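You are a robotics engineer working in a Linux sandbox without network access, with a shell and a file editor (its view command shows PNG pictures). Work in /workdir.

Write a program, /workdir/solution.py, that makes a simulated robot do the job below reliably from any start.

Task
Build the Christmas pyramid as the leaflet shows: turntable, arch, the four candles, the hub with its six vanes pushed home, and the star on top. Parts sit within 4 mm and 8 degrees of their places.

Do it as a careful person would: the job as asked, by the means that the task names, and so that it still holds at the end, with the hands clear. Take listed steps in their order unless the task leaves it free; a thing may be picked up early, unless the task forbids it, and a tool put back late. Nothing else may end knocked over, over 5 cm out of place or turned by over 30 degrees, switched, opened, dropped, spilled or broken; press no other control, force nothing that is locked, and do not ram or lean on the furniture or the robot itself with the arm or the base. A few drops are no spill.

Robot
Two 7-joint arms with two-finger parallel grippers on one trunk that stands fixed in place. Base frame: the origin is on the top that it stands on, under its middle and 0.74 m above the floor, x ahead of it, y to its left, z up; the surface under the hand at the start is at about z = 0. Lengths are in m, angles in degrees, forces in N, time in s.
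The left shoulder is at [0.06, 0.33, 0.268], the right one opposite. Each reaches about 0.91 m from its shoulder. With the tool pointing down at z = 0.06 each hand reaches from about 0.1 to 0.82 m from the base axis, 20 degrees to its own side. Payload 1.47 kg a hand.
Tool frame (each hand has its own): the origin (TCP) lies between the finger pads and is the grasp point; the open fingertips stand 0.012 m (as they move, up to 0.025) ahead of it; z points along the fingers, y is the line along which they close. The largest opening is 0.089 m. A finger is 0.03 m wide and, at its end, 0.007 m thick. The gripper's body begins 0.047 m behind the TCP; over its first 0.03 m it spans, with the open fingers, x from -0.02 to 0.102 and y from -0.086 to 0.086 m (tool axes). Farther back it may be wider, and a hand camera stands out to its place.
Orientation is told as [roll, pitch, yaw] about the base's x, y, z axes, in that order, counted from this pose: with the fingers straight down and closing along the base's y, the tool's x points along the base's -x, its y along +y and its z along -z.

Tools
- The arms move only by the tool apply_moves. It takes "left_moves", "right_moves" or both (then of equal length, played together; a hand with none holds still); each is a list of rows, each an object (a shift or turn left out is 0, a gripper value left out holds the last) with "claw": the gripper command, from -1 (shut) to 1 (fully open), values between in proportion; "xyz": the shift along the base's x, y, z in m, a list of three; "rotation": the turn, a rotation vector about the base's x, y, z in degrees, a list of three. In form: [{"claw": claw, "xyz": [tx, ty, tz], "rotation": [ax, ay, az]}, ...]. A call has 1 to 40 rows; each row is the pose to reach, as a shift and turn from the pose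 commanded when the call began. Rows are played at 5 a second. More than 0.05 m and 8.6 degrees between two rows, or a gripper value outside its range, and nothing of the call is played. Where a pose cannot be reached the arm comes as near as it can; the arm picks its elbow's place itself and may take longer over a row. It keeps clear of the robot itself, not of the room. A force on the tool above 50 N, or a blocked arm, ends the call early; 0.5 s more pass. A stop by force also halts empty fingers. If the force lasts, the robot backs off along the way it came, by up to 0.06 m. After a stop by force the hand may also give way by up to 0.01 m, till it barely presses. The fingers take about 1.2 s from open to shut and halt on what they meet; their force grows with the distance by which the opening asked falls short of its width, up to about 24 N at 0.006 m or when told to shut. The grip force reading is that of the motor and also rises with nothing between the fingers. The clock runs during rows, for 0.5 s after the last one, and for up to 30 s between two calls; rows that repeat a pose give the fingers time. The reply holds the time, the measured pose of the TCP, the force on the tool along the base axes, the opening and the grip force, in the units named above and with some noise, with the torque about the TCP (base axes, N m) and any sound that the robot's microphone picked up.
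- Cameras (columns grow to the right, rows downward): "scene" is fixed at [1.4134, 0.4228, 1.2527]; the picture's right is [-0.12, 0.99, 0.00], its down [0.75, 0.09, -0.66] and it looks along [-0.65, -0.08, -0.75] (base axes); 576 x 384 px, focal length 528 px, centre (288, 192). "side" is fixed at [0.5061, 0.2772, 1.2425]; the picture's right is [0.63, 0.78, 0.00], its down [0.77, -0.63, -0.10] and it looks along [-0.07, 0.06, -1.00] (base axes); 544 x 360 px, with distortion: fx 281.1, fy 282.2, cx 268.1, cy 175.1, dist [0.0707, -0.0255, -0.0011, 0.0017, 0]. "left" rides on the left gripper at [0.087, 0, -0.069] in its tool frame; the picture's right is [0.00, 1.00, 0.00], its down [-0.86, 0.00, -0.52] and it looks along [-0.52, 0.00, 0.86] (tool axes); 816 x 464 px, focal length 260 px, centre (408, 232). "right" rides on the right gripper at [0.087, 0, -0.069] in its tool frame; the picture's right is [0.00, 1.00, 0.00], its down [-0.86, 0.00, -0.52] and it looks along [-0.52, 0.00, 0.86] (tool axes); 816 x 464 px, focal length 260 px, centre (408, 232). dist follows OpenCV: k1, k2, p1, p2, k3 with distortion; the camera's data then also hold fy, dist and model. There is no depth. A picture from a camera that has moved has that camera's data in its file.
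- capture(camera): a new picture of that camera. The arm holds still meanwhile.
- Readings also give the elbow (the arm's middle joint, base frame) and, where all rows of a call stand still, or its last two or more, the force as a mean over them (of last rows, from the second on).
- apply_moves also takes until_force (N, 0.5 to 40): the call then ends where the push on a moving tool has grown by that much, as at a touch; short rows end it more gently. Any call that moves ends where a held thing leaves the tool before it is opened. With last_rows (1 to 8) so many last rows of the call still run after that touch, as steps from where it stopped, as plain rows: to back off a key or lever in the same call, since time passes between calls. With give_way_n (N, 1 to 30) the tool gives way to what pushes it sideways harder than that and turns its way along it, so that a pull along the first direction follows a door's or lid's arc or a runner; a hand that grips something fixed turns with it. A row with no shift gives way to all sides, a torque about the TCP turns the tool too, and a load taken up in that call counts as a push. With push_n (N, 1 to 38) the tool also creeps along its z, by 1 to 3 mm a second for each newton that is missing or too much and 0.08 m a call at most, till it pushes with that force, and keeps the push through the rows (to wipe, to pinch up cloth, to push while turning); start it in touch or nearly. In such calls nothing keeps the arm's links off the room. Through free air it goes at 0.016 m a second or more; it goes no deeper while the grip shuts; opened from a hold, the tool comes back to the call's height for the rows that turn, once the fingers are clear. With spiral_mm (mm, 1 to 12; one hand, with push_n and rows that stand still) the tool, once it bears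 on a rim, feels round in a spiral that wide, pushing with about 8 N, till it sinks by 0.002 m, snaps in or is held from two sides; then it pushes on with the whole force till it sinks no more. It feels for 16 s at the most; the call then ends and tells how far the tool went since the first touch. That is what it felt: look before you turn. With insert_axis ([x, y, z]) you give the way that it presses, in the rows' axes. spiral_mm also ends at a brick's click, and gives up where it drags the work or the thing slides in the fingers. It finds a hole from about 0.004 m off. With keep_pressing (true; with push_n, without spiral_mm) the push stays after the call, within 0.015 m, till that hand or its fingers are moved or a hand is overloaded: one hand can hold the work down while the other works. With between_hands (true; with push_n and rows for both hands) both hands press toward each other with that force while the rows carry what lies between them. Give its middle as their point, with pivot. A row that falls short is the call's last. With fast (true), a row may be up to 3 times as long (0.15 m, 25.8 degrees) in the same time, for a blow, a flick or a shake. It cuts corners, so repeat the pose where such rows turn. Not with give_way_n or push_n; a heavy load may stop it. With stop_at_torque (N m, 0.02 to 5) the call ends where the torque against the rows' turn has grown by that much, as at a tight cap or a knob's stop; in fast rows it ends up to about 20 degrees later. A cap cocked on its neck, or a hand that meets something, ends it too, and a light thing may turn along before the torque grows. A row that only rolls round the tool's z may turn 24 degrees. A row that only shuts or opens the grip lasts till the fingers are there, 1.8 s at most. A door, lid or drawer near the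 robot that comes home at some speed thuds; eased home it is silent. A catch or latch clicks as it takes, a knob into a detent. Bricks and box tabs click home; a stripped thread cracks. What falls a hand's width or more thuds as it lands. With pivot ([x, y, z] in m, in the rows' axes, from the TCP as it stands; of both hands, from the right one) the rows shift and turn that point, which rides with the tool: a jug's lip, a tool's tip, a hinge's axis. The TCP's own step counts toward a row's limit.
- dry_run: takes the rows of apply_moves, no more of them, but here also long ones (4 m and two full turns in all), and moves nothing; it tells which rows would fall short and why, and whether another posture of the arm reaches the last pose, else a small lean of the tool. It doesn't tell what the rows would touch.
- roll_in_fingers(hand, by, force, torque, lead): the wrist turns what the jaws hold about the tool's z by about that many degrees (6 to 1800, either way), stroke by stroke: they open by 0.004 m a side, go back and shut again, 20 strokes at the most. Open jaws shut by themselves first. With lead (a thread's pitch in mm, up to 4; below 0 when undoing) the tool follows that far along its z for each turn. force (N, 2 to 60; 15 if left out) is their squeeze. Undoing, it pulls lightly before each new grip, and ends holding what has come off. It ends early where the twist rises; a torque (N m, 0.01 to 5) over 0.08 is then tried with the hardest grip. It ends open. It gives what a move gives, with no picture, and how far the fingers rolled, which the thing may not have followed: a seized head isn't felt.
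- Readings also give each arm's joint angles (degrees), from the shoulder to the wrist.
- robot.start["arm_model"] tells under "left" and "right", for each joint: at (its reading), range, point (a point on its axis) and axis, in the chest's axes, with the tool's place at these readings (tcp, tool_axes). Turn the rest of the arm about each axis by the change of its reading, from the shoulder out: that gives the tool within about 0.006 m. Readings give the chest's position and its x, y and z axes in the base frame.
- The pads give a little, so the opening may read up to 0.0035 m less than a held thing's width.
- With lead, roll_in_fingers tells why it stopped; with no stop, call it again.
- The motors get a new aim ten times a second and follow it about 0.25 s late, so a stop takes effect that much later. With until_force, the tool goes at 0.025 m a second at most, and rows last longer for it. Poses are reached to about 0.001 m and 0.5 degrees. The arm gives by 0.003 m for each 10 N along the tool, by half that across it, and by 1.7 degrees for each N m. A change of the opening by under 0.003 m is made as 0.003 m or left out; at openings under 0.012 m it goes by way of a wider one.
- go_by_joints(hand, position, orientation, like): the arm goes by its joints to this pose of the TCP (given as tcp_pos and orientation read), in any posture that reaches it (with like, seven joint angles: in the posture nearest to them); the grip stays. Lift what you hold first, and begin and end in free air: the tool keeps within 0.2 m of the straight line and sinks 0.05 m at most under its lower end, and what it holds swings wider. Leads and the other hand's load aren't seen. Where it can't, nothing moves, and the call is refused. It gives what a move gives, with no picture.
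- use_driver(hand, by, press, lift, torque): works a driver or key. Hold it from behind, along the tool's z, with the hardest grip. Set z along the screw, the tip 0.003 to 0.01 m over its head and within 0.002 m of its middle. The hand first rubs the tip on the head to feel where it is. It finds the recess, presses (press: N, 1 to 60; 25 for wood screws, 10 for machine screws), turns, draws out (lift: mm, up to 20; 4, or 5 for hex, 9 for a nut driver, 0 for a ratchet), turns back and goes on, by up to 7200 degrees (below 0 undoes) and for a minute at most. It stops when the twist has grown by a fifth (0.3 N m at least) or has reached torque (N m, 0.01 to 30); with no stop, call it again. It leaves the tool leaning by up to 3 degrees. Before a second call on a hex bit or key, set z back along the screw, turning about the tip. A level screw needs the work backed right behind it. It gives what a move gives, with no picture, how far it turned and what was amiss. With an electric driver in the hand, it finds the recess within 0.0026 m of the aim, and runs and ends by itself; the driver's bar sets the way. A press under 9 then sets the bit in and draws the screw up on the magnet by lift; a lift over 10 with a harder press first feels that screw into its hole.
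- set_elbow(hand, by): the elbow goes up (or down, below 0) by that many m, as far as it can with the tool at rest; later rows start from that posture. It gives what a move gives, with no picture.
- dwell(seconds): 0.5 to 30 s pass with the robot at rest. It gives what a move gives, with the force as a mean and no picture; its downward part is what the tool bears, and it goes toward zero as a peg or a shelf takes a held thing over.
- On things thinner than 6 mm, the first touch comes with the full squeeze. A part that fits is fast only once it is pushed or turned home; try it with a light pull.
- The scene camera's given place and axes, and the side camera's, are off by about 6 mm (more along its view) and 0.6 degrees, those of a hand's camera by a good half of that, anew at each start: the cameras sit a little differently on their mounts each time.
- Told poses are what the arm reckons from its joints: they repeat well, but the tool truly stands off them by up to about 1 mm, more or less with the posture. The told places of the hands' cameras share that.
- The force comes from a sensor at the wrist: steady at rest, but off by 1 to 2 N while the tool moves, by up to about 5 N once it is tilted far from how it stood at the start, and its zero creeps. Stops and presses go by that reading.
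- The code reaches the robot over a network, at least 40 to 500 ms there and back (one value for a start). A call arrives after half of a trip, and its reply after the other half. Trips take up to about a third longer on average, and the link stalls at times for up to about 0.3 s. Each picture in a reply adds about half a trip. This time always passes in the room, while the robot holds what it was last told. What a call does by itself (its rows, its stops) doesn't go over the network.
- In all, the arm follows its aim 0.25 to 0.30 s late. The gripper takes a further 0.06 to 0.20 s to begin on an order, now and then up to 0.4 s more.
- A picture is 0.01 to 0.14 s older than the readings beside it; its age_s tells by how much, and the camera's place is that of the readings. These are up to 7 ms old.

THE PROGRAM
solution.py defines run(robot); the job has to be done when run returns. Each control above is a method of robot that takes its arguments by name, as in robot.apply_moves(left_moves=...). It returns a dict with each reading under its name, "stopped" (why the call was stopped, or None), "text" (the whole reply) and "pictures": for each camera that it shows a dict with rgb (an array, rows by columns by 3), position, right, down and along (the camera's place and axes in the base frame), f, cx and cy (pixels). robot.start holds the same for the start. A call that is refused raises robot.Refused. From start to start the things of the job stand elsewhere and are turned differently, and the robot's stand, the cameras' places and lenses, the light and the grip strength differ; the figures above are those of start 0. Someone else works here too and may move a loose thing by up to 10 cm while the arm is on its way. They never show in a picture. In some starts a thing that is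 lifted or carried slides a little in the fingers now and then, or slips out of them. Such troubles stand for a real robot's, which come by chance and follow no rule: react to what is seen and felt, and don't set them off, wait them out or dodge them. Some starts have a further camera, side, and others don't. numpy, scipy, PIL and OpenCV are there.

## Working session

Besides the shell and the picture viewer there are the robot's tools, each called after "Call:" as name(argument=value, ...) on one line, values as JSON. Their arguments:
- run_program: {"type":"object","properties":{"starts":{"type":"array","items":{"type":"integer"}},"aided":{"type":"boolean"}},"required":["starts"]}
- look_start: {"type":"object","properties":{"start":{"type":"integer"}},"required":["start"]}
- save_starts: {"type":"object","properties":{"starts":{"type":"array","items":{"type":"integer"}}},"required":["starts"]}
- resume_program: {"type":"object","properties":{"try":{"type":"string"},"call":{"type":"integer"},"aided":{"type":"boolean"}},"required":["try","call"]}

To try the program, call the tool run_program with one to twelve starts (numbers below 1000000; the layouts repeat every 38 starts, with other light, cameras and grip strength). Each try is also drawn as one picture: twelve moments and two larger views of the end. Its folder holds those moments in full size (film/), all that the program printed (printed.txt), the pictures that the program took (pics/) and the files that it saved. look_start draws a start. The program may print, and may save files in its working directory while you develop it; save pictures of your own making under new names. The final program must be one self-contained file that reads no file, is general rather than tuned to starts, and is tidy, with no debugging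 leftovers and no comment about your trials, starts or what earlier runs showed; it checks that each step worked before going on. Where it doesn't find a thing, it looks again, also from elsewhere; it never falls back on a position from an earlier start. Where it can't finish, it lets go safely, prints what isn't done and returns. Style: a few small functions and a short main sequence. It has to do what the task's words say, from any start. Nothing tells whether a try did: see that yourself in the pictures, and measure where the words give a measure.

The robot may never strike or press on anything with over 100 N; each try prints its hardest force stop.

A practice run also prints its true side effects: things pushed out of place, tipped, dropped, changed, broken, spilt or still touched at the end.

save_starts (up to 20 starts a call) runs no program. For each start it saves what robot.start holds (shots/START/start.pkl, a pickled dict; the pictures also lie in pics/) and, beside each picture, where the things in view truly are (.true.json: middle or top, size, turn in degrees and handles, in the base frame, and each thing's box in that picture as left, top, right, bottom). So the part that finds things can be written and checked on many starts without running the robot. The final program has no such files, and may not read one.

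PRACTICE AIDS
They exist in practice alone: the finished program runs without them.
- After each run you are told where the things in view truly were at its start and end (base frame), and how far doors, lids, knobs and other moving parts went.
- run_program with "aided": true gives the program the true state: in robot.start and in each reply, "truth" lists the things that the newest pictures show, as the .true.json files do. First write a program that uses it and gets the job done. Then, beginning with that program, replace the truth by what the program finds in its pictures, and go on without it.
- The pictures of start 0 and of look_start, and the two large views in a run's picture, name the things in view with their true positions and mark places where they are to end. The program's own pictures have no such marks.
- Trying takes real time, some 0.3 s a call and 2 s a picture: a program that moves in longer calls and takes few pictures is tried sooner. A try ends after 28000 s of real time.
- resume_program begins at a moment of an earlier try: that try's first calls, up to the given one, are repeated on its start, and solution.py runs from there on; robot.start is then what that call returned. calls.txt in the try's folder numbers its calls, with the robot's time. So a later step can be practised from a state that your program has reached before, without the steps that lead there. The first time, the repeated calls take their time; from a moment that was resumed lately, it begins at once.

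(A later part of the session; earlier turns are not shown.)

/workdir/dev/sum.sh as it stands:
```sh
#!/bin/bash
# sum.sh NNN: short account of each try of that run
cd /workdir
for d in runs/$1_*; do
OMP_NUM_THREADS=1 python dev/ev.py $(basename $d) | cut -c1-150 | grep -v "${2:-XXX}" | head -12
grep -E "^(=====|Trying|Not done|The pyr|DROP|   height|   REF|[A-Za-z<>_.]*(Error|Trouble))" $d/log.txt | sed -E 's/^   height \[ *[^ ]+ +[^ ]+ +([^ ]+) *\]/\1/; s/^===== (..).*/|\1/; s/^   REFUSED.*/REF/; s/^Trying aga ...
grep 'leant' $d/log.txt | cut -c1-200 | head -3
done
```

Call:
run_program(starts=[381,383,384,385,386,387,388,389,405,406,407,409], aided=true)

```text
start 381: the program ran to its end; ended at 871 s after 411 calls; force stops 0; side effects: none; picture: runs/038_start381/film.png
truly, at the start (base frame, m): pyramid turntable middle [0.188, -0.007, 0.098], turned 140.0 degrees; pyramid arch middle [0.131, 0.113, 0.094], turned 76.0 degrees; pyramid hub middle [0.371, -0.02, 0.019], turned 35.0 degrees; pyramid star middle [0.282, -0.102, 0.026], turned -148.0 degrees; pyramid vane middle [0.683, 0.288, 0.055], turned -20.0 degrees; pyramid vane middle [0.704, 0.344, 0.055], turned -20.0 degrees; pyramid vane middle [0.725, 0.401, 0.055], turned -20.0 degrees; pyramid vane middle [0.636, 0.305, 0.055], turned -20.0 degrees; pyramid vane middle [0.657, 0.362, 0.055], turned -20.0 degrees; pyramid vane middle [0.678, 0.418, 0.055], turned -20.0 degrees; pyramid candle middle [0.528, 0.399, 0.049], turned 42.0 degrees; pyramid candle middle [0.559, 0.428, 0.049], turned 42.0 degrees; pyramid candle middle [0.59, 0.456, 0.049], turned 42.0 degrees; pyramid candle middle [0.621, 0.484, 0.049], turned 42.0 degrees; candle block middle [0.575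, 0.442, 0.012], turned 42.0 degrees; pyramid base middle [0.4, 0.237, 0.019], turned 45.0 degrees
truly, at the end (base frame, m): pyramid turntable middle [0.4, 0.236, 0.12], turned 84.0 degrees; pyramid arch middle [0.4, 0.236, 0.102], turned -135.0 degrees; pyramid hub middle [0.4, 0.236, 0.217], turned 57.0 degrees; pyramid star middle [0.4, 0.236, 0.25], turned -63.0 degrees; pyramid vane middle [0.431, 0.283, 0.212], turned 56.0 degrees; pyramid vane middle [0.375, 0.287, 0.212], turned 116.0 degrees; pyramid vane middle [0.344, 0.24, 0.212], turned 176.0 degrees; pyramid vane middle [0.369, 0.19, 0.212], turned -124.0 degrees; pyramid vane middle [0.425, 0.186, 0.212], turned -64.0 degrees; pyramid vane middle [0.456, 0.233, 0.212], turned -4.0 degrees; pyramid candle middle [0.318, 0.237, 0.057], turned 45.0 degrees; pyramid candle middle [0.4, 0.318, 0.057], turned 165.0 degrees; pyramid candle middle [0.399, 0.156, 0.057], turned -15.0 degrees; pyramid candle middle [0.481, 0.236, 0.057], turned -45.0 degrees; leaflet middle [0.556, 0.669, 0.133], turned 46.0 degrees

start 383: the program ran to its end; ended at 763 s after 414 calls; force stops 0; side effects: none; picture: runs/038_start383/film.png
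truly, at the start (base frame, m): pyramid turntable middle [0.196, 0.11, 0.11], turned 130.0 degrees; pyramid arch middle [0.13, 0.174, 0.094], turned 61.0 degrees; pyramid hub middle [0.262, 0.019, 0.019], turned 56.0 degrees; pyramid star middle [0.346, -0.002, 0.026], turned -101.0 degrees; pyramid vane middle [0.669, 0.252, 0.055], turned -32.0 degrees; pyramid vane middle [0.7, 0.303, 0.055], turned -32.0 degrees; pyramid vane middle [0.732, 0.354, 0.055], turned -32.0 degrees; pyramid vane middle [0.626, 0.278, 0.055], turned -32.0 degrees; pyramid vane middle [0.658, 0.329, 0.055], turned -32.0 degrees; pyramid vane middle [0.689, 0.381, 0.055], turned -32.0 degrees; pyramid candle middle [0.517, 0.331, 0.049], turned 60.0 degrees; pyramid candle middle [0.538, 0.367, 0.049], turned 60.0 degrees; pyramid candle middle [0.559, 0.403, 0.049], turned 60.0 degrees; pyramid candle middle [0.58, 0.44, 0.049], turned 60.0 degrees; leaflet middle [0.37, 0.644, 0.133], turned 26.0 degrees; pyramid base middle [0.4, 0.237, 0.019], turned 45.0 degrees
truly, at the end (base frame, m): pyramid turntable middle [0.399, 0.237, 0.12], turned 108.0 degrees; pyramid arch middle [0.399, 0.236, 0.102], turned -135.0 degrees; pyramid hub middle [0.399, 0.237, 0.217], turned 22.0 degrees; pyramid star middle [0.4, 0.237, 0.25], turned -99.0 degrees; pyramid vane middle [0.408, 0.292, 0.212], turned 81.0 degrees; pyramid vane middle [0.355, 0.272, 0.212], turned 141.0 degrees; pyramid vane middle [0.347, 0.216, 0.212], turned -159.0 degrees; pyramid vane middle [0.391, 0.181, 0.212], turned -99.0 degrees; pyramid vane middle [0.443, 0.202, 0.212], turned -39.0 degrees; pyramid vane middle [0.452, 0.257, 0.212], turned 21.0 degrees; pyramid candle middle [0.318, 0.237, 0.057], turned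 -135.0 degrees; pyramid candle middle [0.481, 0.237, 0.057], turned -13.0 degrees; pyramid candle middle [0.4, 0.156, 0.057], turned -77.0 degrees; pyramid candle middle [0.399, 0.318, 0.057], turned 105.0 degrees; leaflet middle [0.37, 0.644, 0.133], turned 26.0 degrees

start 384: the program ran to its end; ended at 996 s after 492 calls; force stops 0; side effects: none; picture: runs/038_start384/film.png
truly, at the start (base frame, m): pyramid turntable middle [0.175, -0.018, 0.11], turned 119.0 degrees; pyramid arch middle [0.155, 0.082, 0.094], turned 40.0 degrees; pyramid hub middle [0.423, 0.05, 0.019], turned 45.0 degrees; pyramid star middle [0.25, -0.145, 0.026], turned -10.0 degrees; pyramid vane middle [0.655, 0.349, 0.055], turned -57.0 degrees; pyramid vane middle [0.706, 0.381, 0.055], turned -57.0 degrees; pyramid vane middle [0.756, 0.413, 0.055], turned -57.0 degrees; pyramid vane middle [0.628, 0.391, 0.055], turned -57.0 degrees; pyramid vane middle [0.679, 0.423, 0.055], turned -57.0 degrees; pyramid vane middle [0.729, 0.455, 0.055], turned -57.0 degrees; pyramid candle middle [0.468, 0.432, 0.049], turned 47.0 degrees; pyramid candle middle [0.497, 0.463, 0.049], turned 47.0 degrees; pyramid candle middle [0.526, 0.493, 0.049], turned 47.0 degrees; pyramid candle middle [0.555, 0.524, 0.049], turned 47.0 degrees; leaflet middle [0.359, 0.643, 0.133], turned 34.0 degrees; candle block middle [0.512, 0.478, 0.012], turned 47.0 degrees
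truly, at the end (base frame, m): pyramid turntable middle [0.399, 0.236, 0.12], turned 167.0 degrees; pyramid arch middle [0.399, 0.236, 0.102], turned 45.0 degrees; pyramid hub middle [0.399, 0.236, 0.217], turned 141.0 degrees; pyramid star middle [0.399, 0.237, 0.25], turned 81.0 degrees; pyramid vane middle [0.408, 0.292, 0.212], turned 80.0 degrees; pyramid vane middle [0.356, 0.272, 0.212], turned 140.0 degrees; pyramid vane middle [0.347, 0.217, 0.212], turned -160.0 degrees; pyramid vane middle [0.39, 0.181, 0.212], turned -100.0 degrees; pyramid vane middle [0.443, 0.2, 0.212], turned -40.0 degrees; pyramid vane middle [0.452, 0.256, 0.212], turned 20.0 degrees; pyramid candle middle [0.318, 0.237, 0.057], turned 15.0 degrees; pyramid candle middle [0.4, 0.318, 0.057], turned 168.0 degrees; pyramid candle middle [0.48, 0.237, 0.057], turned -13.0 degrees; pyramid candle middle [0.4, 0.156, 0.057], turned -45.0 degrees; leaflet middle [0.359, 0.643, 0.133], turned 34.0 degrees; candle block middle [0.512, 0.478, 0.012], turned 47.0 degrees

start 385: the program ran to its end; ended at 778 s after 419 calls; force stops 0; side effects: none; picture: runs/038_start385/film.png
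truly, at the start (base frame, m): pyramid turntable middle [0.216, -0.133, 0.098], turned 81.0 degrees; pyramid arch middle [0.082, 0.164, 0.094], turned 65.0 degrees; pyramid hub middle [0.381, -0.014, 0.019], turned 63.0 degrees; pyramid star middle [0.285, 0.033, 0.026], turned 132.0 degrees; pyramid vane middle [0.592, 0.268, 0.055], turned -40.0 degrees; pyramid vane middle [0.631, 0.314, 0.055], turned -40.0 degrees; pyramid vane middle [0.669, 0.36, 0.055], turned -40.0 degrees; pyramid vane middle [0.554, 0.3, 0.055], turned -40.0 degrees; pyramid vane middle [0.593, 0.346, 0.055], turned -40.0 degrees; pyramid vane middle [0.631, 0.392, 0.055], turned -40.0 degrees; pyramid candle middle [0.489, 0.36, 0.049], turned 52.0 degrees; pyramid candle middle [0.515, 0.393, 0.049], turned 52.0 degrees; pyramid candle middle [0.541, 0.426, 0.049], turned 52.0 degrees; pyramid candle middle [0.567, 0.459, 0.049], turned 52.0 degrees; leaflet middle [0.562, 0.689, 0.133], turned 39.0 degrees; candle block middle [0.528, 0.41, 0.012], turned 52.0 degrees
truly, at the end (base frame, m): pyramid turntable middle [0.4, 0.237, 0.12], turned 165.0 degrees; pyramid arch middle [0.399, 0.236, 0.102], turned -135.0 degrees; pyramid hub middle [0.4, 0.237, 0.217], turned 62.0 degrees; pyramid star middle [0.399, 0.237, 0.25], turned -178.0 degrees; pyramid vane middle [0.427, 0.286, 0.212], turned 61.0 degrees; pyramid vane middle [0.37, 0.285, 0.212], turned 121.0 degrees; pyramid vane middle [0.343, 0.236, 0.212], turned -179.0 degrees; pyramid vane middle [0.372, 0.187, 0.212], turned -119.0 degrees; pyramid vane middle [0.429, 0.188, 0.212], turned -59.0 degrees; pyramid vane middle [0.456, 0.238, 0.212], turned 1.0 degrees; pyramid candle middle [0.4, 0.318, 0.057], turned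 105.0 degrees; pyramid candle middle [0.4, 0.156, 0.057], turned -75.0 degrees; pyramid candle middle [0.48, 0.237, 0.057], turned -15.0 degrees; pyramid candle middle [0.318, 0.237, 0.057], turned 165.0 degrees; leaflet middle [0.562, 0.689, 0.133], turned 39.0 degrees; candle block middle [0.528, 0.41, 0.012], turned 52.0 degrees

start 386: the program ran to its end; ended at 781 s after 431 calls; force stops 0; side effects: none; picture: runs/038_start386/film.png
truly, at the start (base frame, m): pyramid turntable middle [0.197, -0.017, 0.11], turned -39.0 degrees; pyramid arch middle [0.134, 0.094, 0.094], turned 66.0 degrees; pyramid hub middle [0.382, 0.027, 0.019], turned 12.0 degrees; pyramid star middle [0.49, 0.062, 0.026], turned -135.0 degrees; pyramid vane middle [0.585, 0.283, 0.055], turned -64.0 degrees; pyramid vane middle [0.639, 0.31, 0.055], turned -64.0 degrees; pyramid vane middle [0.693, 0.336, 0.055], turned -64.0 degrees; pyramid vane middle [0.563, 0.328, 0.055], turned -64.0 degrees; pyramid vane middle [0.617, 0.355, 0.055], turned -64.0 degrees; pyramid vane middle [0.671, 0.381, 0.055], turned -64.0 degrees; pyramid candle middle [0.514, 0.405, 0.049], turned 44.0 degrees; pyramid candle middle [0.545, 0.434, 0.049], turned 44.0 degrees; pyramid candle middle [0.575, 0.463, 0.049], turned 44.0 degrees; pyramid candle middle [0.606, 0.492, 0.049], turned 44.0 degrees; leaflet middle [0.555, 0.654, 0.133], turned 44.0 degrees; candle block middle [0.56, 0.448, 0.012], turned 44.0 degrees
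truly, at the end (base frame, m): pyramid turntable middle [0.399, 0.236, 0.12], turned -43.0 degrees; pyramid arch middle [0.399, 0.237, 0.102], turned 45.0 degrees; pyramid hub middle [0.4, 0.237, 0.217], turned -4.0 degrees; pyramid star middle [0.4, 0.236, 0.25], turned -124.0 degrees; pyramid vane middle [0.456, 0.232, 0.212], turned -5.0 degrees; pyramid vane middle [0.423, 0.186, 0.212], turned -65.0 degrees; pyramid vane middle [0.367, 0.191, 0.212], turned -125.0 degrees; pyramid vane middle [0.343, 0.241, 0.212], turned 175.0 degrees; pyramid vane middle [0.376, 0.288, 0.212], turned 115.0 degrees; pyramid vane middle [0.432, 0.283, 0.211], turned 55.0 degrees; pyramid candle middle [0.318, 0.237, 0.057], turned 45.0 degrees; pyramid candle middle [0.399, 0.318, 0.057], turned 165.0 degrees; pyramid candle middle [0.4, 0.156, 0.057], turned -15.0 degrees; pyramid candle middle [0.48, 0.237, 0.057], turned -46.0 degrees; leaflet middle [0.555, 0.654, 0.133], turned 44.0 degrees

start 387: the program ran to its end; ended at 829 s after 407 calls; force stops 0; side effects: none; picture: runs/038_start387/film.png
truly, at the start (base frame, m): pyramid turntable middle [0.149, -0.025, 0.098], turned 176.0 degrees; pyramid arch middle [0.104, 0.104, 0.094], turned 77.0 degrees; pyramid hub middle [0.324, -0.009, 0.019], turned 52.0 degrees; pyramid star middle [0.447, 0.016, 0.026], turned -165.0 degrees; pyramid vane middle [0.686, 0.26, 0.055], turned -31.0 degrees; pyramid vane middle [0.717, 0.312, 0.055], turned -31.0 degrees; pyramid vane middle [0.748, 0.363, 0.055], turned -31.0 degrees; pyramid vane middle [0.643, 0.286, 0.055], turned -31.0 degrees; pyramid vane middle [0.674, 0.337, 0.055], turned -31.0 degrees; pyramid vane middle [0.705, 0.389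, 0.055], turned -31.0 degrees; pyramid candle middle [0.512, 0.407, 0.049], turned 21.0 degrees; pyramid candle middle [0.552, 0.422, 0.049], turned 21.0 degrees; pyramid candle middle [0.591, 0.437, 0.049], turned 21.0 degrees; pyramid candle middle [0.63, 0.452, 0.049], turned 21.0 degrees; pyramid base middle [0.4, 0.237, 0.019], turned 45.0 degrees; leaflet middle [0.461, 0.683, 0.133], turned 49.0 degrees
truly, at the end (base frame, m): pyramid turntable middle [0.399, 0.237, 0.12], turned 77.0 degrees; pyramid arch middle [0.4, 0.237, 0.102], turned -135.0 degrees; pyramid hub middle [0.399, 0.237, 0.217], turned 11.0 degrees; pyramid star middle [0.399, 0.237, 0.25], turned -169.0 degrees; pyramid vane middle [0.418, 0.29, 0.212], turned 70.0 degrees; pyramid vane middle [0.363, 0.28, 0.212], turned 130.0 degrees; pyramid vane middle [0.344, 0.227, 0.212], turned -170.0 degrees; pyramid vane middle [0.38, 0.184, 0.212], turned -110.0 degrees; pyramid vane middle [0.436, 0.194, 0.212], turned -50.0 degrees; pyramid vane middle [0.455, 0.247, 0.212], turned 10.0 degrees; pyramid candle middle [0.481, 0.237, 0.057], turned -77.0 degrees; pyramid candle middle [0.4, 0.156, 0.057], turned -15.0 degrees; pyramid candle middle [0.4, 0.318, 0.057], turned 165.0 degrees; pyramid candle middle [0.318, 0.237, 0.057], turned 15.0 degrees; leaflet middle [0.461, 0.683, 0.133], turned 49.0 degrees

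start 388: the program did not end by itself; ended at 26 s after 18 calls; force stops 0; side effects: none; picture: runs/038_start388/film.png
truly, at the start (base frame, m): pyramid turntable middle [0.169, -0.054, 0.098], turned 71.0 degrees; pyramid arch middle [0.164, 0.148, 0.094], turned 41.0 degrees; pyramid hub middle [0.324, 0.006, 0.019], turned 23.0 degrees; pyramid star middle [0.392, 0.064, 0.026], turned 124.0 degrees; pyramid vane middle [0.606, 0.328, 0.055], turned -50.0 degrees; pyramid vane middle [0.652, 0.366, 0.055], turned -50.0 degrees; pyramid vane middle [0.698, 0.405, 0.055], turned -50.0 degrees; pyramid vane middle [0.574, 0.366, 0.055], turned -50.0 degrees; pyramid vane middle [0.62, 0.405, 0.055], turned -50.0 degrees; pyramid vane middle [0.666, 0.443, 0.055], turned -50.0 degrees; pyramid candle middle [0.436, 0.435, 0.049], turned 46.0 degrees; pyramid candle middle [0.465, 0.465, 0.049], turned 46.0 degrees; pyramid candle middle [0.495, 0.495, 0.049], turned 46.0 degrees; pyramid candle middle [0.524, 0.526, 0.049], turned 46.0 degrees; leaflet middle [0.402, 0.662, 0.133], turned 45.0 degrees; candle block middle [0.48, 0.48, 0.012], turned 46.0 degrees
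truly, at the end (base frame, m): pyramid turntable middle [0.169, -0.054, 0.098], turned 71.0 degrees; pyramid arch middle [0.164, 0.148, 0.094], turned 41.0 degrees; pyramid hub middle [0.324, 0.006, 0.019], turned 23.0 degrees; pyramid star middle [0.392, 0.064, 0.026], turned 124.0 degrees; pyramid vane middle [0.606, 0.328, 0.055], turned -50.0 degrees; pyramid vane middle [0.652, 0.366, 0.055], turned -50.0 degrees; pyramid vane middle [0.698, 0.405, 0.055], turned -50.0 degrees; pyramid vane middle [0.574, 0.366, 0.055], turned -50.0 degrees; pyramid vane middle [0.62, 0.405, 0.055], turned -50.0 degrees; pyramid vane middle [0.666, 0.443, 0.055], turned -50.0 degrees; pyramid candle middle [0.436, 0.435, 0.049], turned 46.0 degrees; pyramid candle middle [0.465, 0.465, 0.049], turned 46.0 degrees; pyramid candle middle [0.495, 0.495, 0.049], turned 46.0 degrees; pyramid candle middle [0.524, 0.526, 0.049], turned 46.0 degrees; leaflet middle [0.402, 0.662, 0.133], turned 45.0 degrees; parts board middle [0.193, 0.114, 0.015], turned 41.0 degrees

start 389: the program ran to its end; ended at 733 s after 415 calls; force stops 0; side effects: none; picture: runs/038_start389/film.png
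truly, at the start (base frame, m): pyramid turntable middle [0.221, 0.11, 0.11], turned -11.0 degrees; pyramid arch middle [0.121, 0.09, 0.094], turned 85.0 degrees; pyramid hub middle [0.323, -0.025, 0.019], turned 29.0 degrees; pyramid star middle [0.429, 0.065, 0.026], turned 39.0 degrees; pyramid vane middle [0.626, 0.289, 0.055], turned -30.0 degrees; pyramid vane middle [0.655, 0.341, 0.055], turned -30.0 degrees; pyramid vane middle [0.685, 0.393, 0.055], turned -30.0 degrees; pyramid vane middle [0.582, 0.314, 0.055], turned -30.0 degrees; pyramid vane middle [0.612, 0.366, 0.055], turned -30.0 degrees; pyramid vane middle [0.642, 0.418, 0.055], turned -30.0 degrees; pyramid candle middle [0.528, 0.434, 0.049], turned 39.0 degrees; pyramid candle middle [0.56, 0.46, 0.049], turned 39.0 degrees; pyramid candle middle [0.593, 0.487, 0.049], turned 39.0 degrees; pyramid candle middle [0.625, 0.513, 0.049], turned 39.0 degrees; leaflet middle [0.51, 0.672, 0.133], turned 37.0 degrees; candle block middle [0.577, 0.473, 0.012], turned 39.0 degrees
truly, at the end (base frame, m): pyramid turntable middle [0.399, 0.236, 0.12], turned -10.0 degrees; pyramid arch middle [0.399, 0.236, 0.102], turned -135.0 degrees; pyramid hub middle [0.4, 0.236, 0.217], turned 61.0 degrees; pyramid star middle [0.399, 0.237, 0.25], turned 60.0 degrees; pyramid vane middle [0.427, 0.285, 0.212], turned 60.0 degrees; pyramid vane middle [0.371, 0.285, 0.212], turned 120.0 degrees; pyramid vane middle [0.343, 0.236, 0.212], turned -180.0 degrees; pyramid vane middle [0.372, 0.187, 0.212], turned -120.0 degrees; pyramid vane middle [0.428, 0.188, 0.212], turned -60.0 degrees; pyramid vane middle [0.456, 0.237, 0.212], turned 0.0 degrees; pyramid candle middle [0.4, 0.156, 0.057], turned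 -75.0 degrees; pyramid candle middle [0.481, 0.237, 0.057], turned -15.0 degrees; pyramid candle middle [0.399, 0.318, 0.057], turned 165.0 degrees; pyramid candle middle [0.318, 0.237, 0.057], turned 45.0 degrees; leaflet middle [0.51, 0.672, 0.133], turned 37.0 degrees

start 405: the program ran to its end; ended at 803 s after 407 calls; force stops 0; side effects: none; picture: runs/038_start405/film.png
truly, at the start (base frame, m): pyramid turntable middle [0.195, 0.044, 0.112], turned 54.0 degrees; pyramid arch middle [0.13, 0.091, 0.094], turned 54.0 degrees; pyramid hub middle [0.303, -0.035, 0.019], turned 34.0 degrees; pyramid star middle [0.281, -0.12, 0.026], turned -118.0 degrees; pyramid vane middle [0.651, 0.244, 0.055], turned -49.0 degrees; pyramid vane middle [0.696, 0.284, 0.055], turned -49.0 degrees; pyramid vane middle [0.741, 0.323, 0.055], turned -49.0 degrees; pyramid vane middle [0.618, 0.282, 0.055], turned -49.0 degrees; pyramid vane middle [0.663, 0.322, 0.055], turned -49.0 degrees; pyramid vane middle [0.708, 0.361, 0.055], turned -49.0 degrees; pyramid candle middle [0.489, 0.397, 0.049], turned 15.0 degrees; pyramid candle middle [0.53, 0.408, 0.049], turned 15.0 degrees; pyramid candle middle [0.57, 0.419, 0.049], turned 15.0 degrees; pyramid candle middle [0.611, 0.431, 0.049], turned 15.0 degrees; leaflet middle [0.382, 0.612, 0.133], turned 46.0 degrees; candle block middle [0.55, 0.414, 0.012], turned 15.0 degrees
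truly, at the end (base frame, m): pyramid turntable middle [0.364, 0.201, 0.12], turned 77.0 degrees; pyramid arch middle [0.364, 0.201, 0.102], turned 45.0 degrees; pyramid hub middle [0.364, 0.201, 0.217], turned 5.0 degrees; pyramid star middle [0.364, 0.201, 0.25], turned -115.0 degrees; pyramid vane middle [0.388, 0.252, 0.212], turned 65.0 degrees; pyramid vane middle [0.332, 0.247, 0.212], turned 125.0 degrees; pyramid vane middle [0.308, 0.196, 0.212], turned -175.0 degrees; pyramid vane middle [0.34, 0.15, 0.212], turned -115.0 degrees; pyramid vane middle [0.397, 0.154, 0.212], turned -55.0 degrees; pyramid vane middle [0.42, 0.206, 0.212], turned 5.0 degrees; pyramid candle middle [0.445, 0.201, 0.057], turned -75.0 degrees; pyramid candle middle [0.365, 0.121, 0.057], turned -15.0 degrees; pyramid candle middle [0.364, 0.283, 0.057], turned 136.0 degrees; pyramid candle middle [0.283, 0.202, 0.057], turned 45.0 degrees; leaflet middle [0.382, 0.612, 0.133], turned 46.0 degrees

start 406: the program ran to its end; ended at 869 s after 445 calls; force stops 0; side effects: none; picture: runs/038_start406/film.png
truly, at the start (base frame, m): pyramid turntable middle [0.13, 0.184, 0.098], turned -65.0 degrees; pyramid arch middle [0.176, 0.078, 0.094], turned 41.0 degrees; pyramid hub middle [0.363, 0.011, 0.019], turned 39.0 degrees; pyramid star middle [0.306, -0.089, 0.026], turned -139.0 degrees; pyramid vane middle [0.64, 0.291, 0.055], turned -49.0 degrees; pyramid vane middle [0.686, 0.33, 0.055], turned -49.0 degrees; pyramid vane middle [0.732, 0.369, 0.055], turned -49.0 degrees; pyramid vane middle [0.608, 0.329, 0.055], turned -49.0 degrees; pyramid vane middle [0.653, 0.368, 0.055], turned -49.0 degrees; pyramid vane middle [0.699, 0.407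, 0.055], turned -49.0 degrees; pyramid candle middle [0.442, 0.395, 0.049], turned 42.0 degrees; pyramid candle middle [0.473, 0.423, 0.049], turned 42.0 degrees; pyramid candle middle [0.504, 0.451, 0.049], turned 42.0 degrees; pyramid candle middle [0.535, 0.479, 0.049], turned 42.0 degrees; pyramid base middle [0.4, 0.237, 0.019], turned 45.0 degrees; leaflet middle [0.488, 0.701, 0.133], turned 52.0 degrees
truly, at the end (base frame, m): pyramid turntable middle [0.4, 0.237, 0.12], turned 48.0 degrees; pyramid arch middle [0.4, 0.237, 0.102], turned 45.0 degrees; pyramid hub middle [0.4, 0.237, 0.217], turned 5.0 degrees; pyramid star middle [0.4, 0.238, 0.25], turned -115.0 degrees; pyramid vane middle [0.424, 0.288, 0.212], turned 65.0 degrees; pyramid vane middle [0.367, 0.283, 0.212], turned 125.0 degrees; pyramid vane middle [0.344, 0.232, 0.212], turned -175.0 degrees; pyramid vane middle [0.376, 0.186, 0.212], turned -115.0 degrees; pyramid vane middle [0.432, 0.191, 0.212], turned -55.0 degrees; pyramid vane middle [0.456, 0.242, 0.212], turned 5.0 degrees; pyramid candle middle [0.318, 0.236, 0.057], turned 45.0 degrees; pyramid candle middle [0.4, 0.318, 0.057], turned 166.0 degrees; pyramid candle middle [0.4, 0.156, 0.057], turned -15.0 degrees; pyramid candle middle [0.48, 0.237, 0.057], turned 104.0 degrees; leaflet middle [0.488, 0.701, 0.133], turned 52.0 degrees; candle block middle [0.488, 0.437, 0.012], turned 42.0 degrees

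start 407: the program ran to its end; ended at 738 s after 409 calls; force stops 0; side effects: none; picture: runs/038_start407/film.png
truly, at the start (base frame, m): pyramid turntable middle [0.178, -0.074, 0.098], turned -75.0 degrees; pyramid arch middle [0.139, 0.091, 0.094], turned 41.0 degrees; pyramid hub middle [0.376, -0.01, 0.019], turned 74.0 degrees; pyramid star middle [0.286, -0.107, 0.026], turned 120.0 degrees; pyramid vane middle [0.638, 0.25, 0.055], turned -43.0 degrees; pyramid vane middle [0.678, 0.294, 0.055], turned -43.0 degrees; pyramid vane middle [0.719, 0.338, 0.055], turned -43.0 degrees; pyramid vane middle [0.601, 0.284, 0.055], turned -43.0 degrees; pyramid vane middle [0.642, 0.328, 0.055], turned -43.0 degrees; pyramid vane middle [0.682, 0.372, 0.055], turned -43.0 degrees; pyramid candle middle [0.51, 0.38, 0.049], turned 35.0 degrees; pyramid candle middle [0.545, 0.404, 0.049], turned 35.0 degrees; pyramid candle middle [0.579, 0.428, 0.049], turned 35.0 degrees; pyramid candle middle [0.613, 0.452, 0.049], turned 35.0 degrees; candle block middle [0.562, 0.416, 0.012], turned 35.0 degrees; pyramid base middle [0.4, 0.237, 0.019], turned 45.0 degrees
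truly, at the end (base frame, m): pyramid turntable middle [0.399, 0.236, 0.12], turned -130.0 degrees; pyramid arch middle [0.399, 0.236, 0.102], turned 45.0 degrees; pyramid hub middle [0.399, 0.236, 0.217], turned 26.0 degrees; pyramid star middle [0.399, 0.237, 0.25], turned 146.0 degrees; pyramid vane middle [0.452, 0.261, 0.212], turned 25.0 degrees; pyramid vane middle [0.447, 0.203, 0.212], turned -35.0 degrees; pyramid vane middle [0.395, 0.179, 0.212], turned -95.0 degrees; pyramid vane middle [0.348, 0.212, 0.212], turned -155.0 degrees; pyramid vane middle [0.353, 0.268, 0.212], turned 145.0 degrees; pyramid vane middle [0.404, 0.292, 0.212], turned 85.0 degrees; pyramid candle middle [0.4, 0.156, 0.057], turned -44.0 degrees; pyramid candle middle [0.48, 0.237, 0.057], turned -15.0 degrees; pyramid candle middle [0.4, 0.318, 0.057], turned 165.0 degrees; pyramid candle middle [0.319, 0.237, 0.057], turned 45.0 degrees; leaflet middle [0.386, 0.669, 0.133], turned 27.0 degrees

start 409: the program ran to its end; ended at 772 s after 404 calls; force stops 0; side effects: none; picture: runs/038_start409/film.png
truly, at the start (base frame, m): pyramid turntable middle [0.191, 0.102, 0.11], turned 105.0 degrees; pyramid arch middle [0.103, 0.152, 0.094], turned 39.0 degrees; pyramid hub middle [0.372, 0.018, 0.019], turned 44.0 degrees; pyramid star middle [0.548, 0.192, 0.026], turned 100.0 degrees; pyramid vane middle [0.608, 0.307, 0.055], turned -39.0 degrees; pyramid vane middle [0.646, 0.353, 0.055], turned -39.0 degrees; pyramid vane middle [0.684, 0.4, 0.055], turned -39.0 degrees; pyramid vane middle [0.569, 0.338, 0.055], turned -39.0 degrees; pyramid vane middle [0.607, 0.385, 0.055], turned -39.0 degrees; pyramid vane middle [0.645, 0.431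, 0.055], turned -39.0 degrees; pyramid candle middle [0.486, 0.385, 0.049], turned 44.0 degrees; pyramid candle middle [0.516, 0.414, 0.049], turned 44.0 degrees; pyramid candle middle [0.546, 0.444, 0.049], turned 44.0 degrees; pyramid candle middle [0.576, 0.473, 0.049], turned 44.0 degrees; pyramid base middle [0.4, 0.237, 0.019], turned 45.0 degrees; leaflet middle [0.553, 0.678, 0.133], turned 44.0 degrees
truly, at the end (base frame, m): pyramid turntable middle [0.4, 0.237, 0.12], turned 48.0 degrees; pyramid arch middle [0.4, 0.236, 0.102], turned 45.0 degrees; pyramid hub middle [0.399, 0.237, 0.217], turned 56.0 degrees; pyramid star middle [0.4, 0.237, 0.25], turned 116.0 degrees; pyramid vane middle [0.431, 0.283, 0.212], turned 55.0 degrees; pyramid vane middle [0.375, 0.288, 0.212], turned 115.0 degrees; pyramid vane middle [0.343, 0.241, 0.212], turned 175.0 degrees; pyramid vane middle [0.368, 0.191, 0.212], turned -125.0 degrees; pyramid vane middle [0.424, 0.186, 0.212], turned -65.0 degrees; pyramid vane middle [0.456, 0.233, 0.212], turned -5.0 degrees; pyramid candle middle [0.319, 0.237, 0.057], turned 15.0 degrees; pyramid candle middle [0.4, 0.318, 0.057], turned 165.0 degrees; pyramid candle middle [0.4, 0.156, 0.057], turned -15.0 degrees; pyramid candle middle [0.481, 0.237, 0.057], turned 105.0 degrees; leaflet middle [0.553, 0.678, 0.133], turned 44.0 degrees; candle block middle [0.531, 0.429, 0.012], turned 44.0 degrees
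```

```bash
cd /workdir; ls -la runs/038_start388 | head -20; cat runs/038_start388/printed.txt | tail -20; tail -12 runs/038_start388/log.txt | cut -c1-200; tail -3 runs/038_start388/calls.txt; dmesg 2>/dev/null | tail -5; free -m
```

```text
total 14796
drwxr-xr-x   4 agent agent     4096 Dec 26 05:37 .
drwxr-xr-x 117 agent agent     4096 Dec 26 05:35 ..
-rw-r--r--   1 agent agent 13814558 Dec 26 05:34 calls.pkl
-rw-r--r--   1 agent agent      352 Jan  1  1970 calls.txt
drwxr-xr-x   2 agent agent     4096 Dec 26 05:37 film
-rw-r--r--   1 agent agent  1220904 Jan  1  1970 film.png
-rw-r--r--   1 agent agent     1748 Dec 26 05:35 log.txt
drwxr-xr-x   2 agent agent     4096 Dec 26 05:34 pics
-rw-r--r--   1 agent agent        0 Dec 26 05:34 printed.txt
-rw-r--r--   1 agent agent    83633 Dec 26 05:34 solution.py
   [13 34s/6.5] go_by_j right t=21.4 [400.   40.4 319.7] [0.2, 0.2, 99.9] F [0.1, -0.1, 0.1] w 89.0 [ 38   5  10  96  -1  79 128] 
   [14 37s/2.5] capture right
   [15 39s/2.0] go_by_j right t=23.2 [299.7 -80.4 319.5] [0.0, 0.0, 140.2] F [0.0, -0.1, 0.3] w 89.0 [ 45 -26   1 127   0  79  85] 
   [16 41s/1.9] capture right
   [17 44s/2.6] go_by_j right t=25.3 [319.9 -29.9 319.6] [-0.2, -0.1, -160.0] F [0.1, -0.1, 0.1] w 89.0 [ 49 -16   0 118   0  78  29] 
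   [18 46s/2.1] capture right
find base [400.39 237.69   0.17] -135.1 1612 9
find leaflet [401.45 662.74   0.58] 44.6 1450 9
find vane rack [634.16 385.84   0.03] 39.7 915 9
find candle block [480.3  478.91  -0.16] 46.0 953 9
find parts board [194.35 113.71  -0.07] 41.3 1252 9
find turntable [169.64 -54.46   0.04] -49.5 495 9
16 23.3 s capture
17 25.3 s go_by_joints
18 25.4 s capture
               total        used        free      shared  buff/cache   available
Mem:            3984         380        3261          13         582        3603
Swap:              0           0           0
```

```bash
cd /workdir && dev/sum.sh 038 "slip" 2>&1 | cut -c1-500
```

```text
== 038_start381
  vane radii [56.3 56.8 56.1 55.5 55.9 56.1]
|tu 0.5 |ar -0.1 |ca 12.1 12.1 0.7 |ca -0.2 |ca -0.0 |ca -0.3 |hu -0.5 |va 0.8 |va 1.2 |va 0.8 |va 0.8 |va 0.8 |va 1.8 |st -0.2 The pyramid is built. 

== 038_start383
  vane radii [55.7 56.2 56.1 56.6 56.2 56.6]
|tu 0.1 |ar -0.3 |ca 0.1 |ca 0.1 |ca 0.6 |ca 0.0 |hu -0.0 |va 1.5 |va 0.0 |va 0.2 |va 0.3 |va 0.4 |va 1.7 |st -0.1 The pyramid is built. 

== 038_start384
  [52] right EMPTY at [155.5  81.7 209.9] apply_moves t 122.2
  [157] left candle in hand [-0.8 -0.4 26.9] -> [-0.4  0.  29.3] tilt 1 apply_moves tcp [398.1 317.2 103.3]
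  [195] hub moved [423.  50.  19.] -> [414.   1.  20.] yaw 54.0
  [196] hub moved [414.   1.  20.] -> [412.  -7.  19.] yaw 57.0
  [197] hub moved [412.  -7.  19.] -> [411. -12.  19.] yaw 57.0
  [233] hub moved [411. -12.  19.] -> [444. 247. 121.] yaw 151.0
  [234] hub moved [444. 247. 121.] -> [542. 403.  28.] yaw 86.0
  [254] hub moved [542. 403.  28.] -> [542. 403.  73.] yaw 86.0
  [255] hub moved [542. 403.  73.] -> [366. 247. 379.] yaw 139.0
  [409] left vane in hand [ 0.7 -0.9 34.5] -> [ 1.4 -0.3 50.4] tilt 90 apply_moves tcp [705.  381.  129.4]
  [440] left vane in hand [ 0.9 -0.6 33.9] -> [-2.9  0.5 34.3] tilt 145 go_by_joints tcp [420.3 365.2 210.5]
|tu 0.0 |ar !arch slipped out of the fingers. |ar 0.6 |ca 0.3 |ca -0.0 |ca 12.3 0.5 |ca -0.2 |hu !hub gone. |hu REF REF REF 32.7 !hub gone. |hu -0.1 |va 0.3 |va 0.9 |va 15.3 0.1 |va 0.4 |va 0.3 |va 14.1 0.1 |st 0.0 The pyramid is built. 

== 038_start385
  vane radii [55.9 56.6 57.  57.3 56.9 56. ]
|tu -0.5 |ar -0.4 |ca 11.9 0.1 |ca -0.7 |ca -0.0 |ca -0.2 |hu -1.0 |va 2.7 1.0 |va 1.0 |va 0.2 |va 0.0 |va 0.4 |va 14.9 -0.0 |st -0.1 The pyramid is built. 

== 038_start386
  vane radii [56.2 55.9 56.6 57.1 56.4 56. ]
|tu 0.0 |ar 0.1 |ca -0.2 |ca 0.2 |ca 0.3 |ca -0.3 |hu -0.7 |va 0.7 |va 0.3 |va -0.2 |va 0.5 |va 0.3 |va 16.2 16.4 16.4 14.9 0.6 |st -0.1 The pyramid is built. 

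== 038_start387
  [297] left vane in hand [-0.2  0.9 33.7] -> [-1.8  0.1 38.5] tilt 145 go_by_joints tcp [442.5 358.8 212.4]
  vane radii [56.3 56.1 55.9 56.3 56.7 56.9]
|tu 0.3 |ar -0.2 |ca 0.0 |ca -0.3 |ca -0.0 |ca -0.1 |hu -1.0 |va 0.4 |va 0.7 |va 0.5 |va 0.3 |va 0.2 |va 0.2 |st -0.9 The pyramid is built. 

== 038_start388
  vane radii None

== 038_start389
  vane radii [55.9 56.9 57.  56.4 55.6 56. ]
|tu 0.2 |ar !hand did not get to the arch. |ar -0.0 |ca -0.6 |ca -0.1 |ca -0.2 |ca -0.1 |hu -0.5 |va 1.1 |va 0.5 |va 0.0 |va 0.2 |va -0.2 |va 0.4 |st -0.7 The pyramid is built. 

== 038_start405
  vane radii [56.4 56.  56.2 56.4 57.4 56.2]
|tu 0.0 |ar 0.4 |ca 0.8 |ca 12.8 0.6 |ca 0.0 |ca 0.0 |hu -0.3 |va 0.5 |va 1.7 |va 0.0 |va 0.7 |va 1.2 |va 0.7 |st -0.1 The pyramid is built. 

== 038_start406
  [243] left vane in hand [ 1.4 -1.5 35.5] -> [ 0.8  0.6 35. ] tilt 90 go_by_joints tcp [295.8 538.4 391. ]
  [244] left vane in hand [ 0.8  0.6 35. ] -> [-0.4  0.7 38.2] tilt 145 go_by_joints tcp [444.6 358.7 211.6]
  [303] left vane in hand [-3.7 -0.9 35.6] -> [-2.4 -1.4 40.9] tilt 94 go_by_joints tcp [537.9 691.5 358.5]
  [305] left vane in hand [-2.4 -1.4 40.9] -> [-2.7  0.6 39.5] tilt 145 capture tcp [442.2 359.1 211. ]
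  [334] left EMPTY at [680.7 341.9 140.9] go_by_joints t 655.4
  [423] left star in hand [-0.4 -0.3 27.7] -> [-0.4  0.2 32.9] tilt 2 go_by_joints tcp [382.9 240.5 353.9]
  vane radii [56.4 56.6 56.2 56.4 56.  56.2]
|tu 0.0 |ar -0.0 |ca 0.9 |ca -0.0 |ca 0.4 |ca 11.9 0.1 |hu -0.7 |va 0.0 |va 0.7 |va 0.4 |va -0.3 |va !vane slipped out of the fingers. |va -0.2 |va 1.1 |st -0.6 The pyramid is built. 

== 038_start407
  vane radii [58.6 58.2 57.1 56.4 56.  56.2]
|tu 0.1 |ar -0.2 |ca 11.7 -0.2 |ca -0.1 |ca -0.4 |ca -0.4 |hu -0.8 |va 2. |va 1.3 |va 1.2 |va -0.4 |va -0.7 |va -0.2 |st -0.6 The pyramid is built. 

== 038_start409
  vane radii [56.  56.4 56.1 55.5 56.8 57.1]
|tu -0.1 |ar -0.4 |ca -0.0 |ca 11.6 0.0 |ca 0.2 |ca -0.2 |hu -0.5 |va 0.7 |va 0.3 |va 0.3 |va -0.1 |va -0.0 |va 0.3 |st -0.3 The pyramid is built. 
```

```bash
cd /workdir; ls; ls runs | tail -15; wc -l src/*.py; free -m; nproc
```

```text
__pycache__
cases
dev
pics
runs
shots
solution.py
src
start0
tmp
037_start1012
037_start1013
037_start1016
038_start381
038_start383
038_start384
038_start385
038_start386
038_start387
038_start388
038_start389
038_start405
038_start406
038_start407
038_start409
  244 src/1_geometry.py
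   75 src/2_things.py
  294 src/3_sight.py
  305 src/4_motion.py
  261 src/5_cell.py
  395 src/6_job.py
 1574 total
               total        used        free      shared  buff/cache   available
Mem:            3984         363        1756          13        2105        3621
Swap:              0           0           0
2
```

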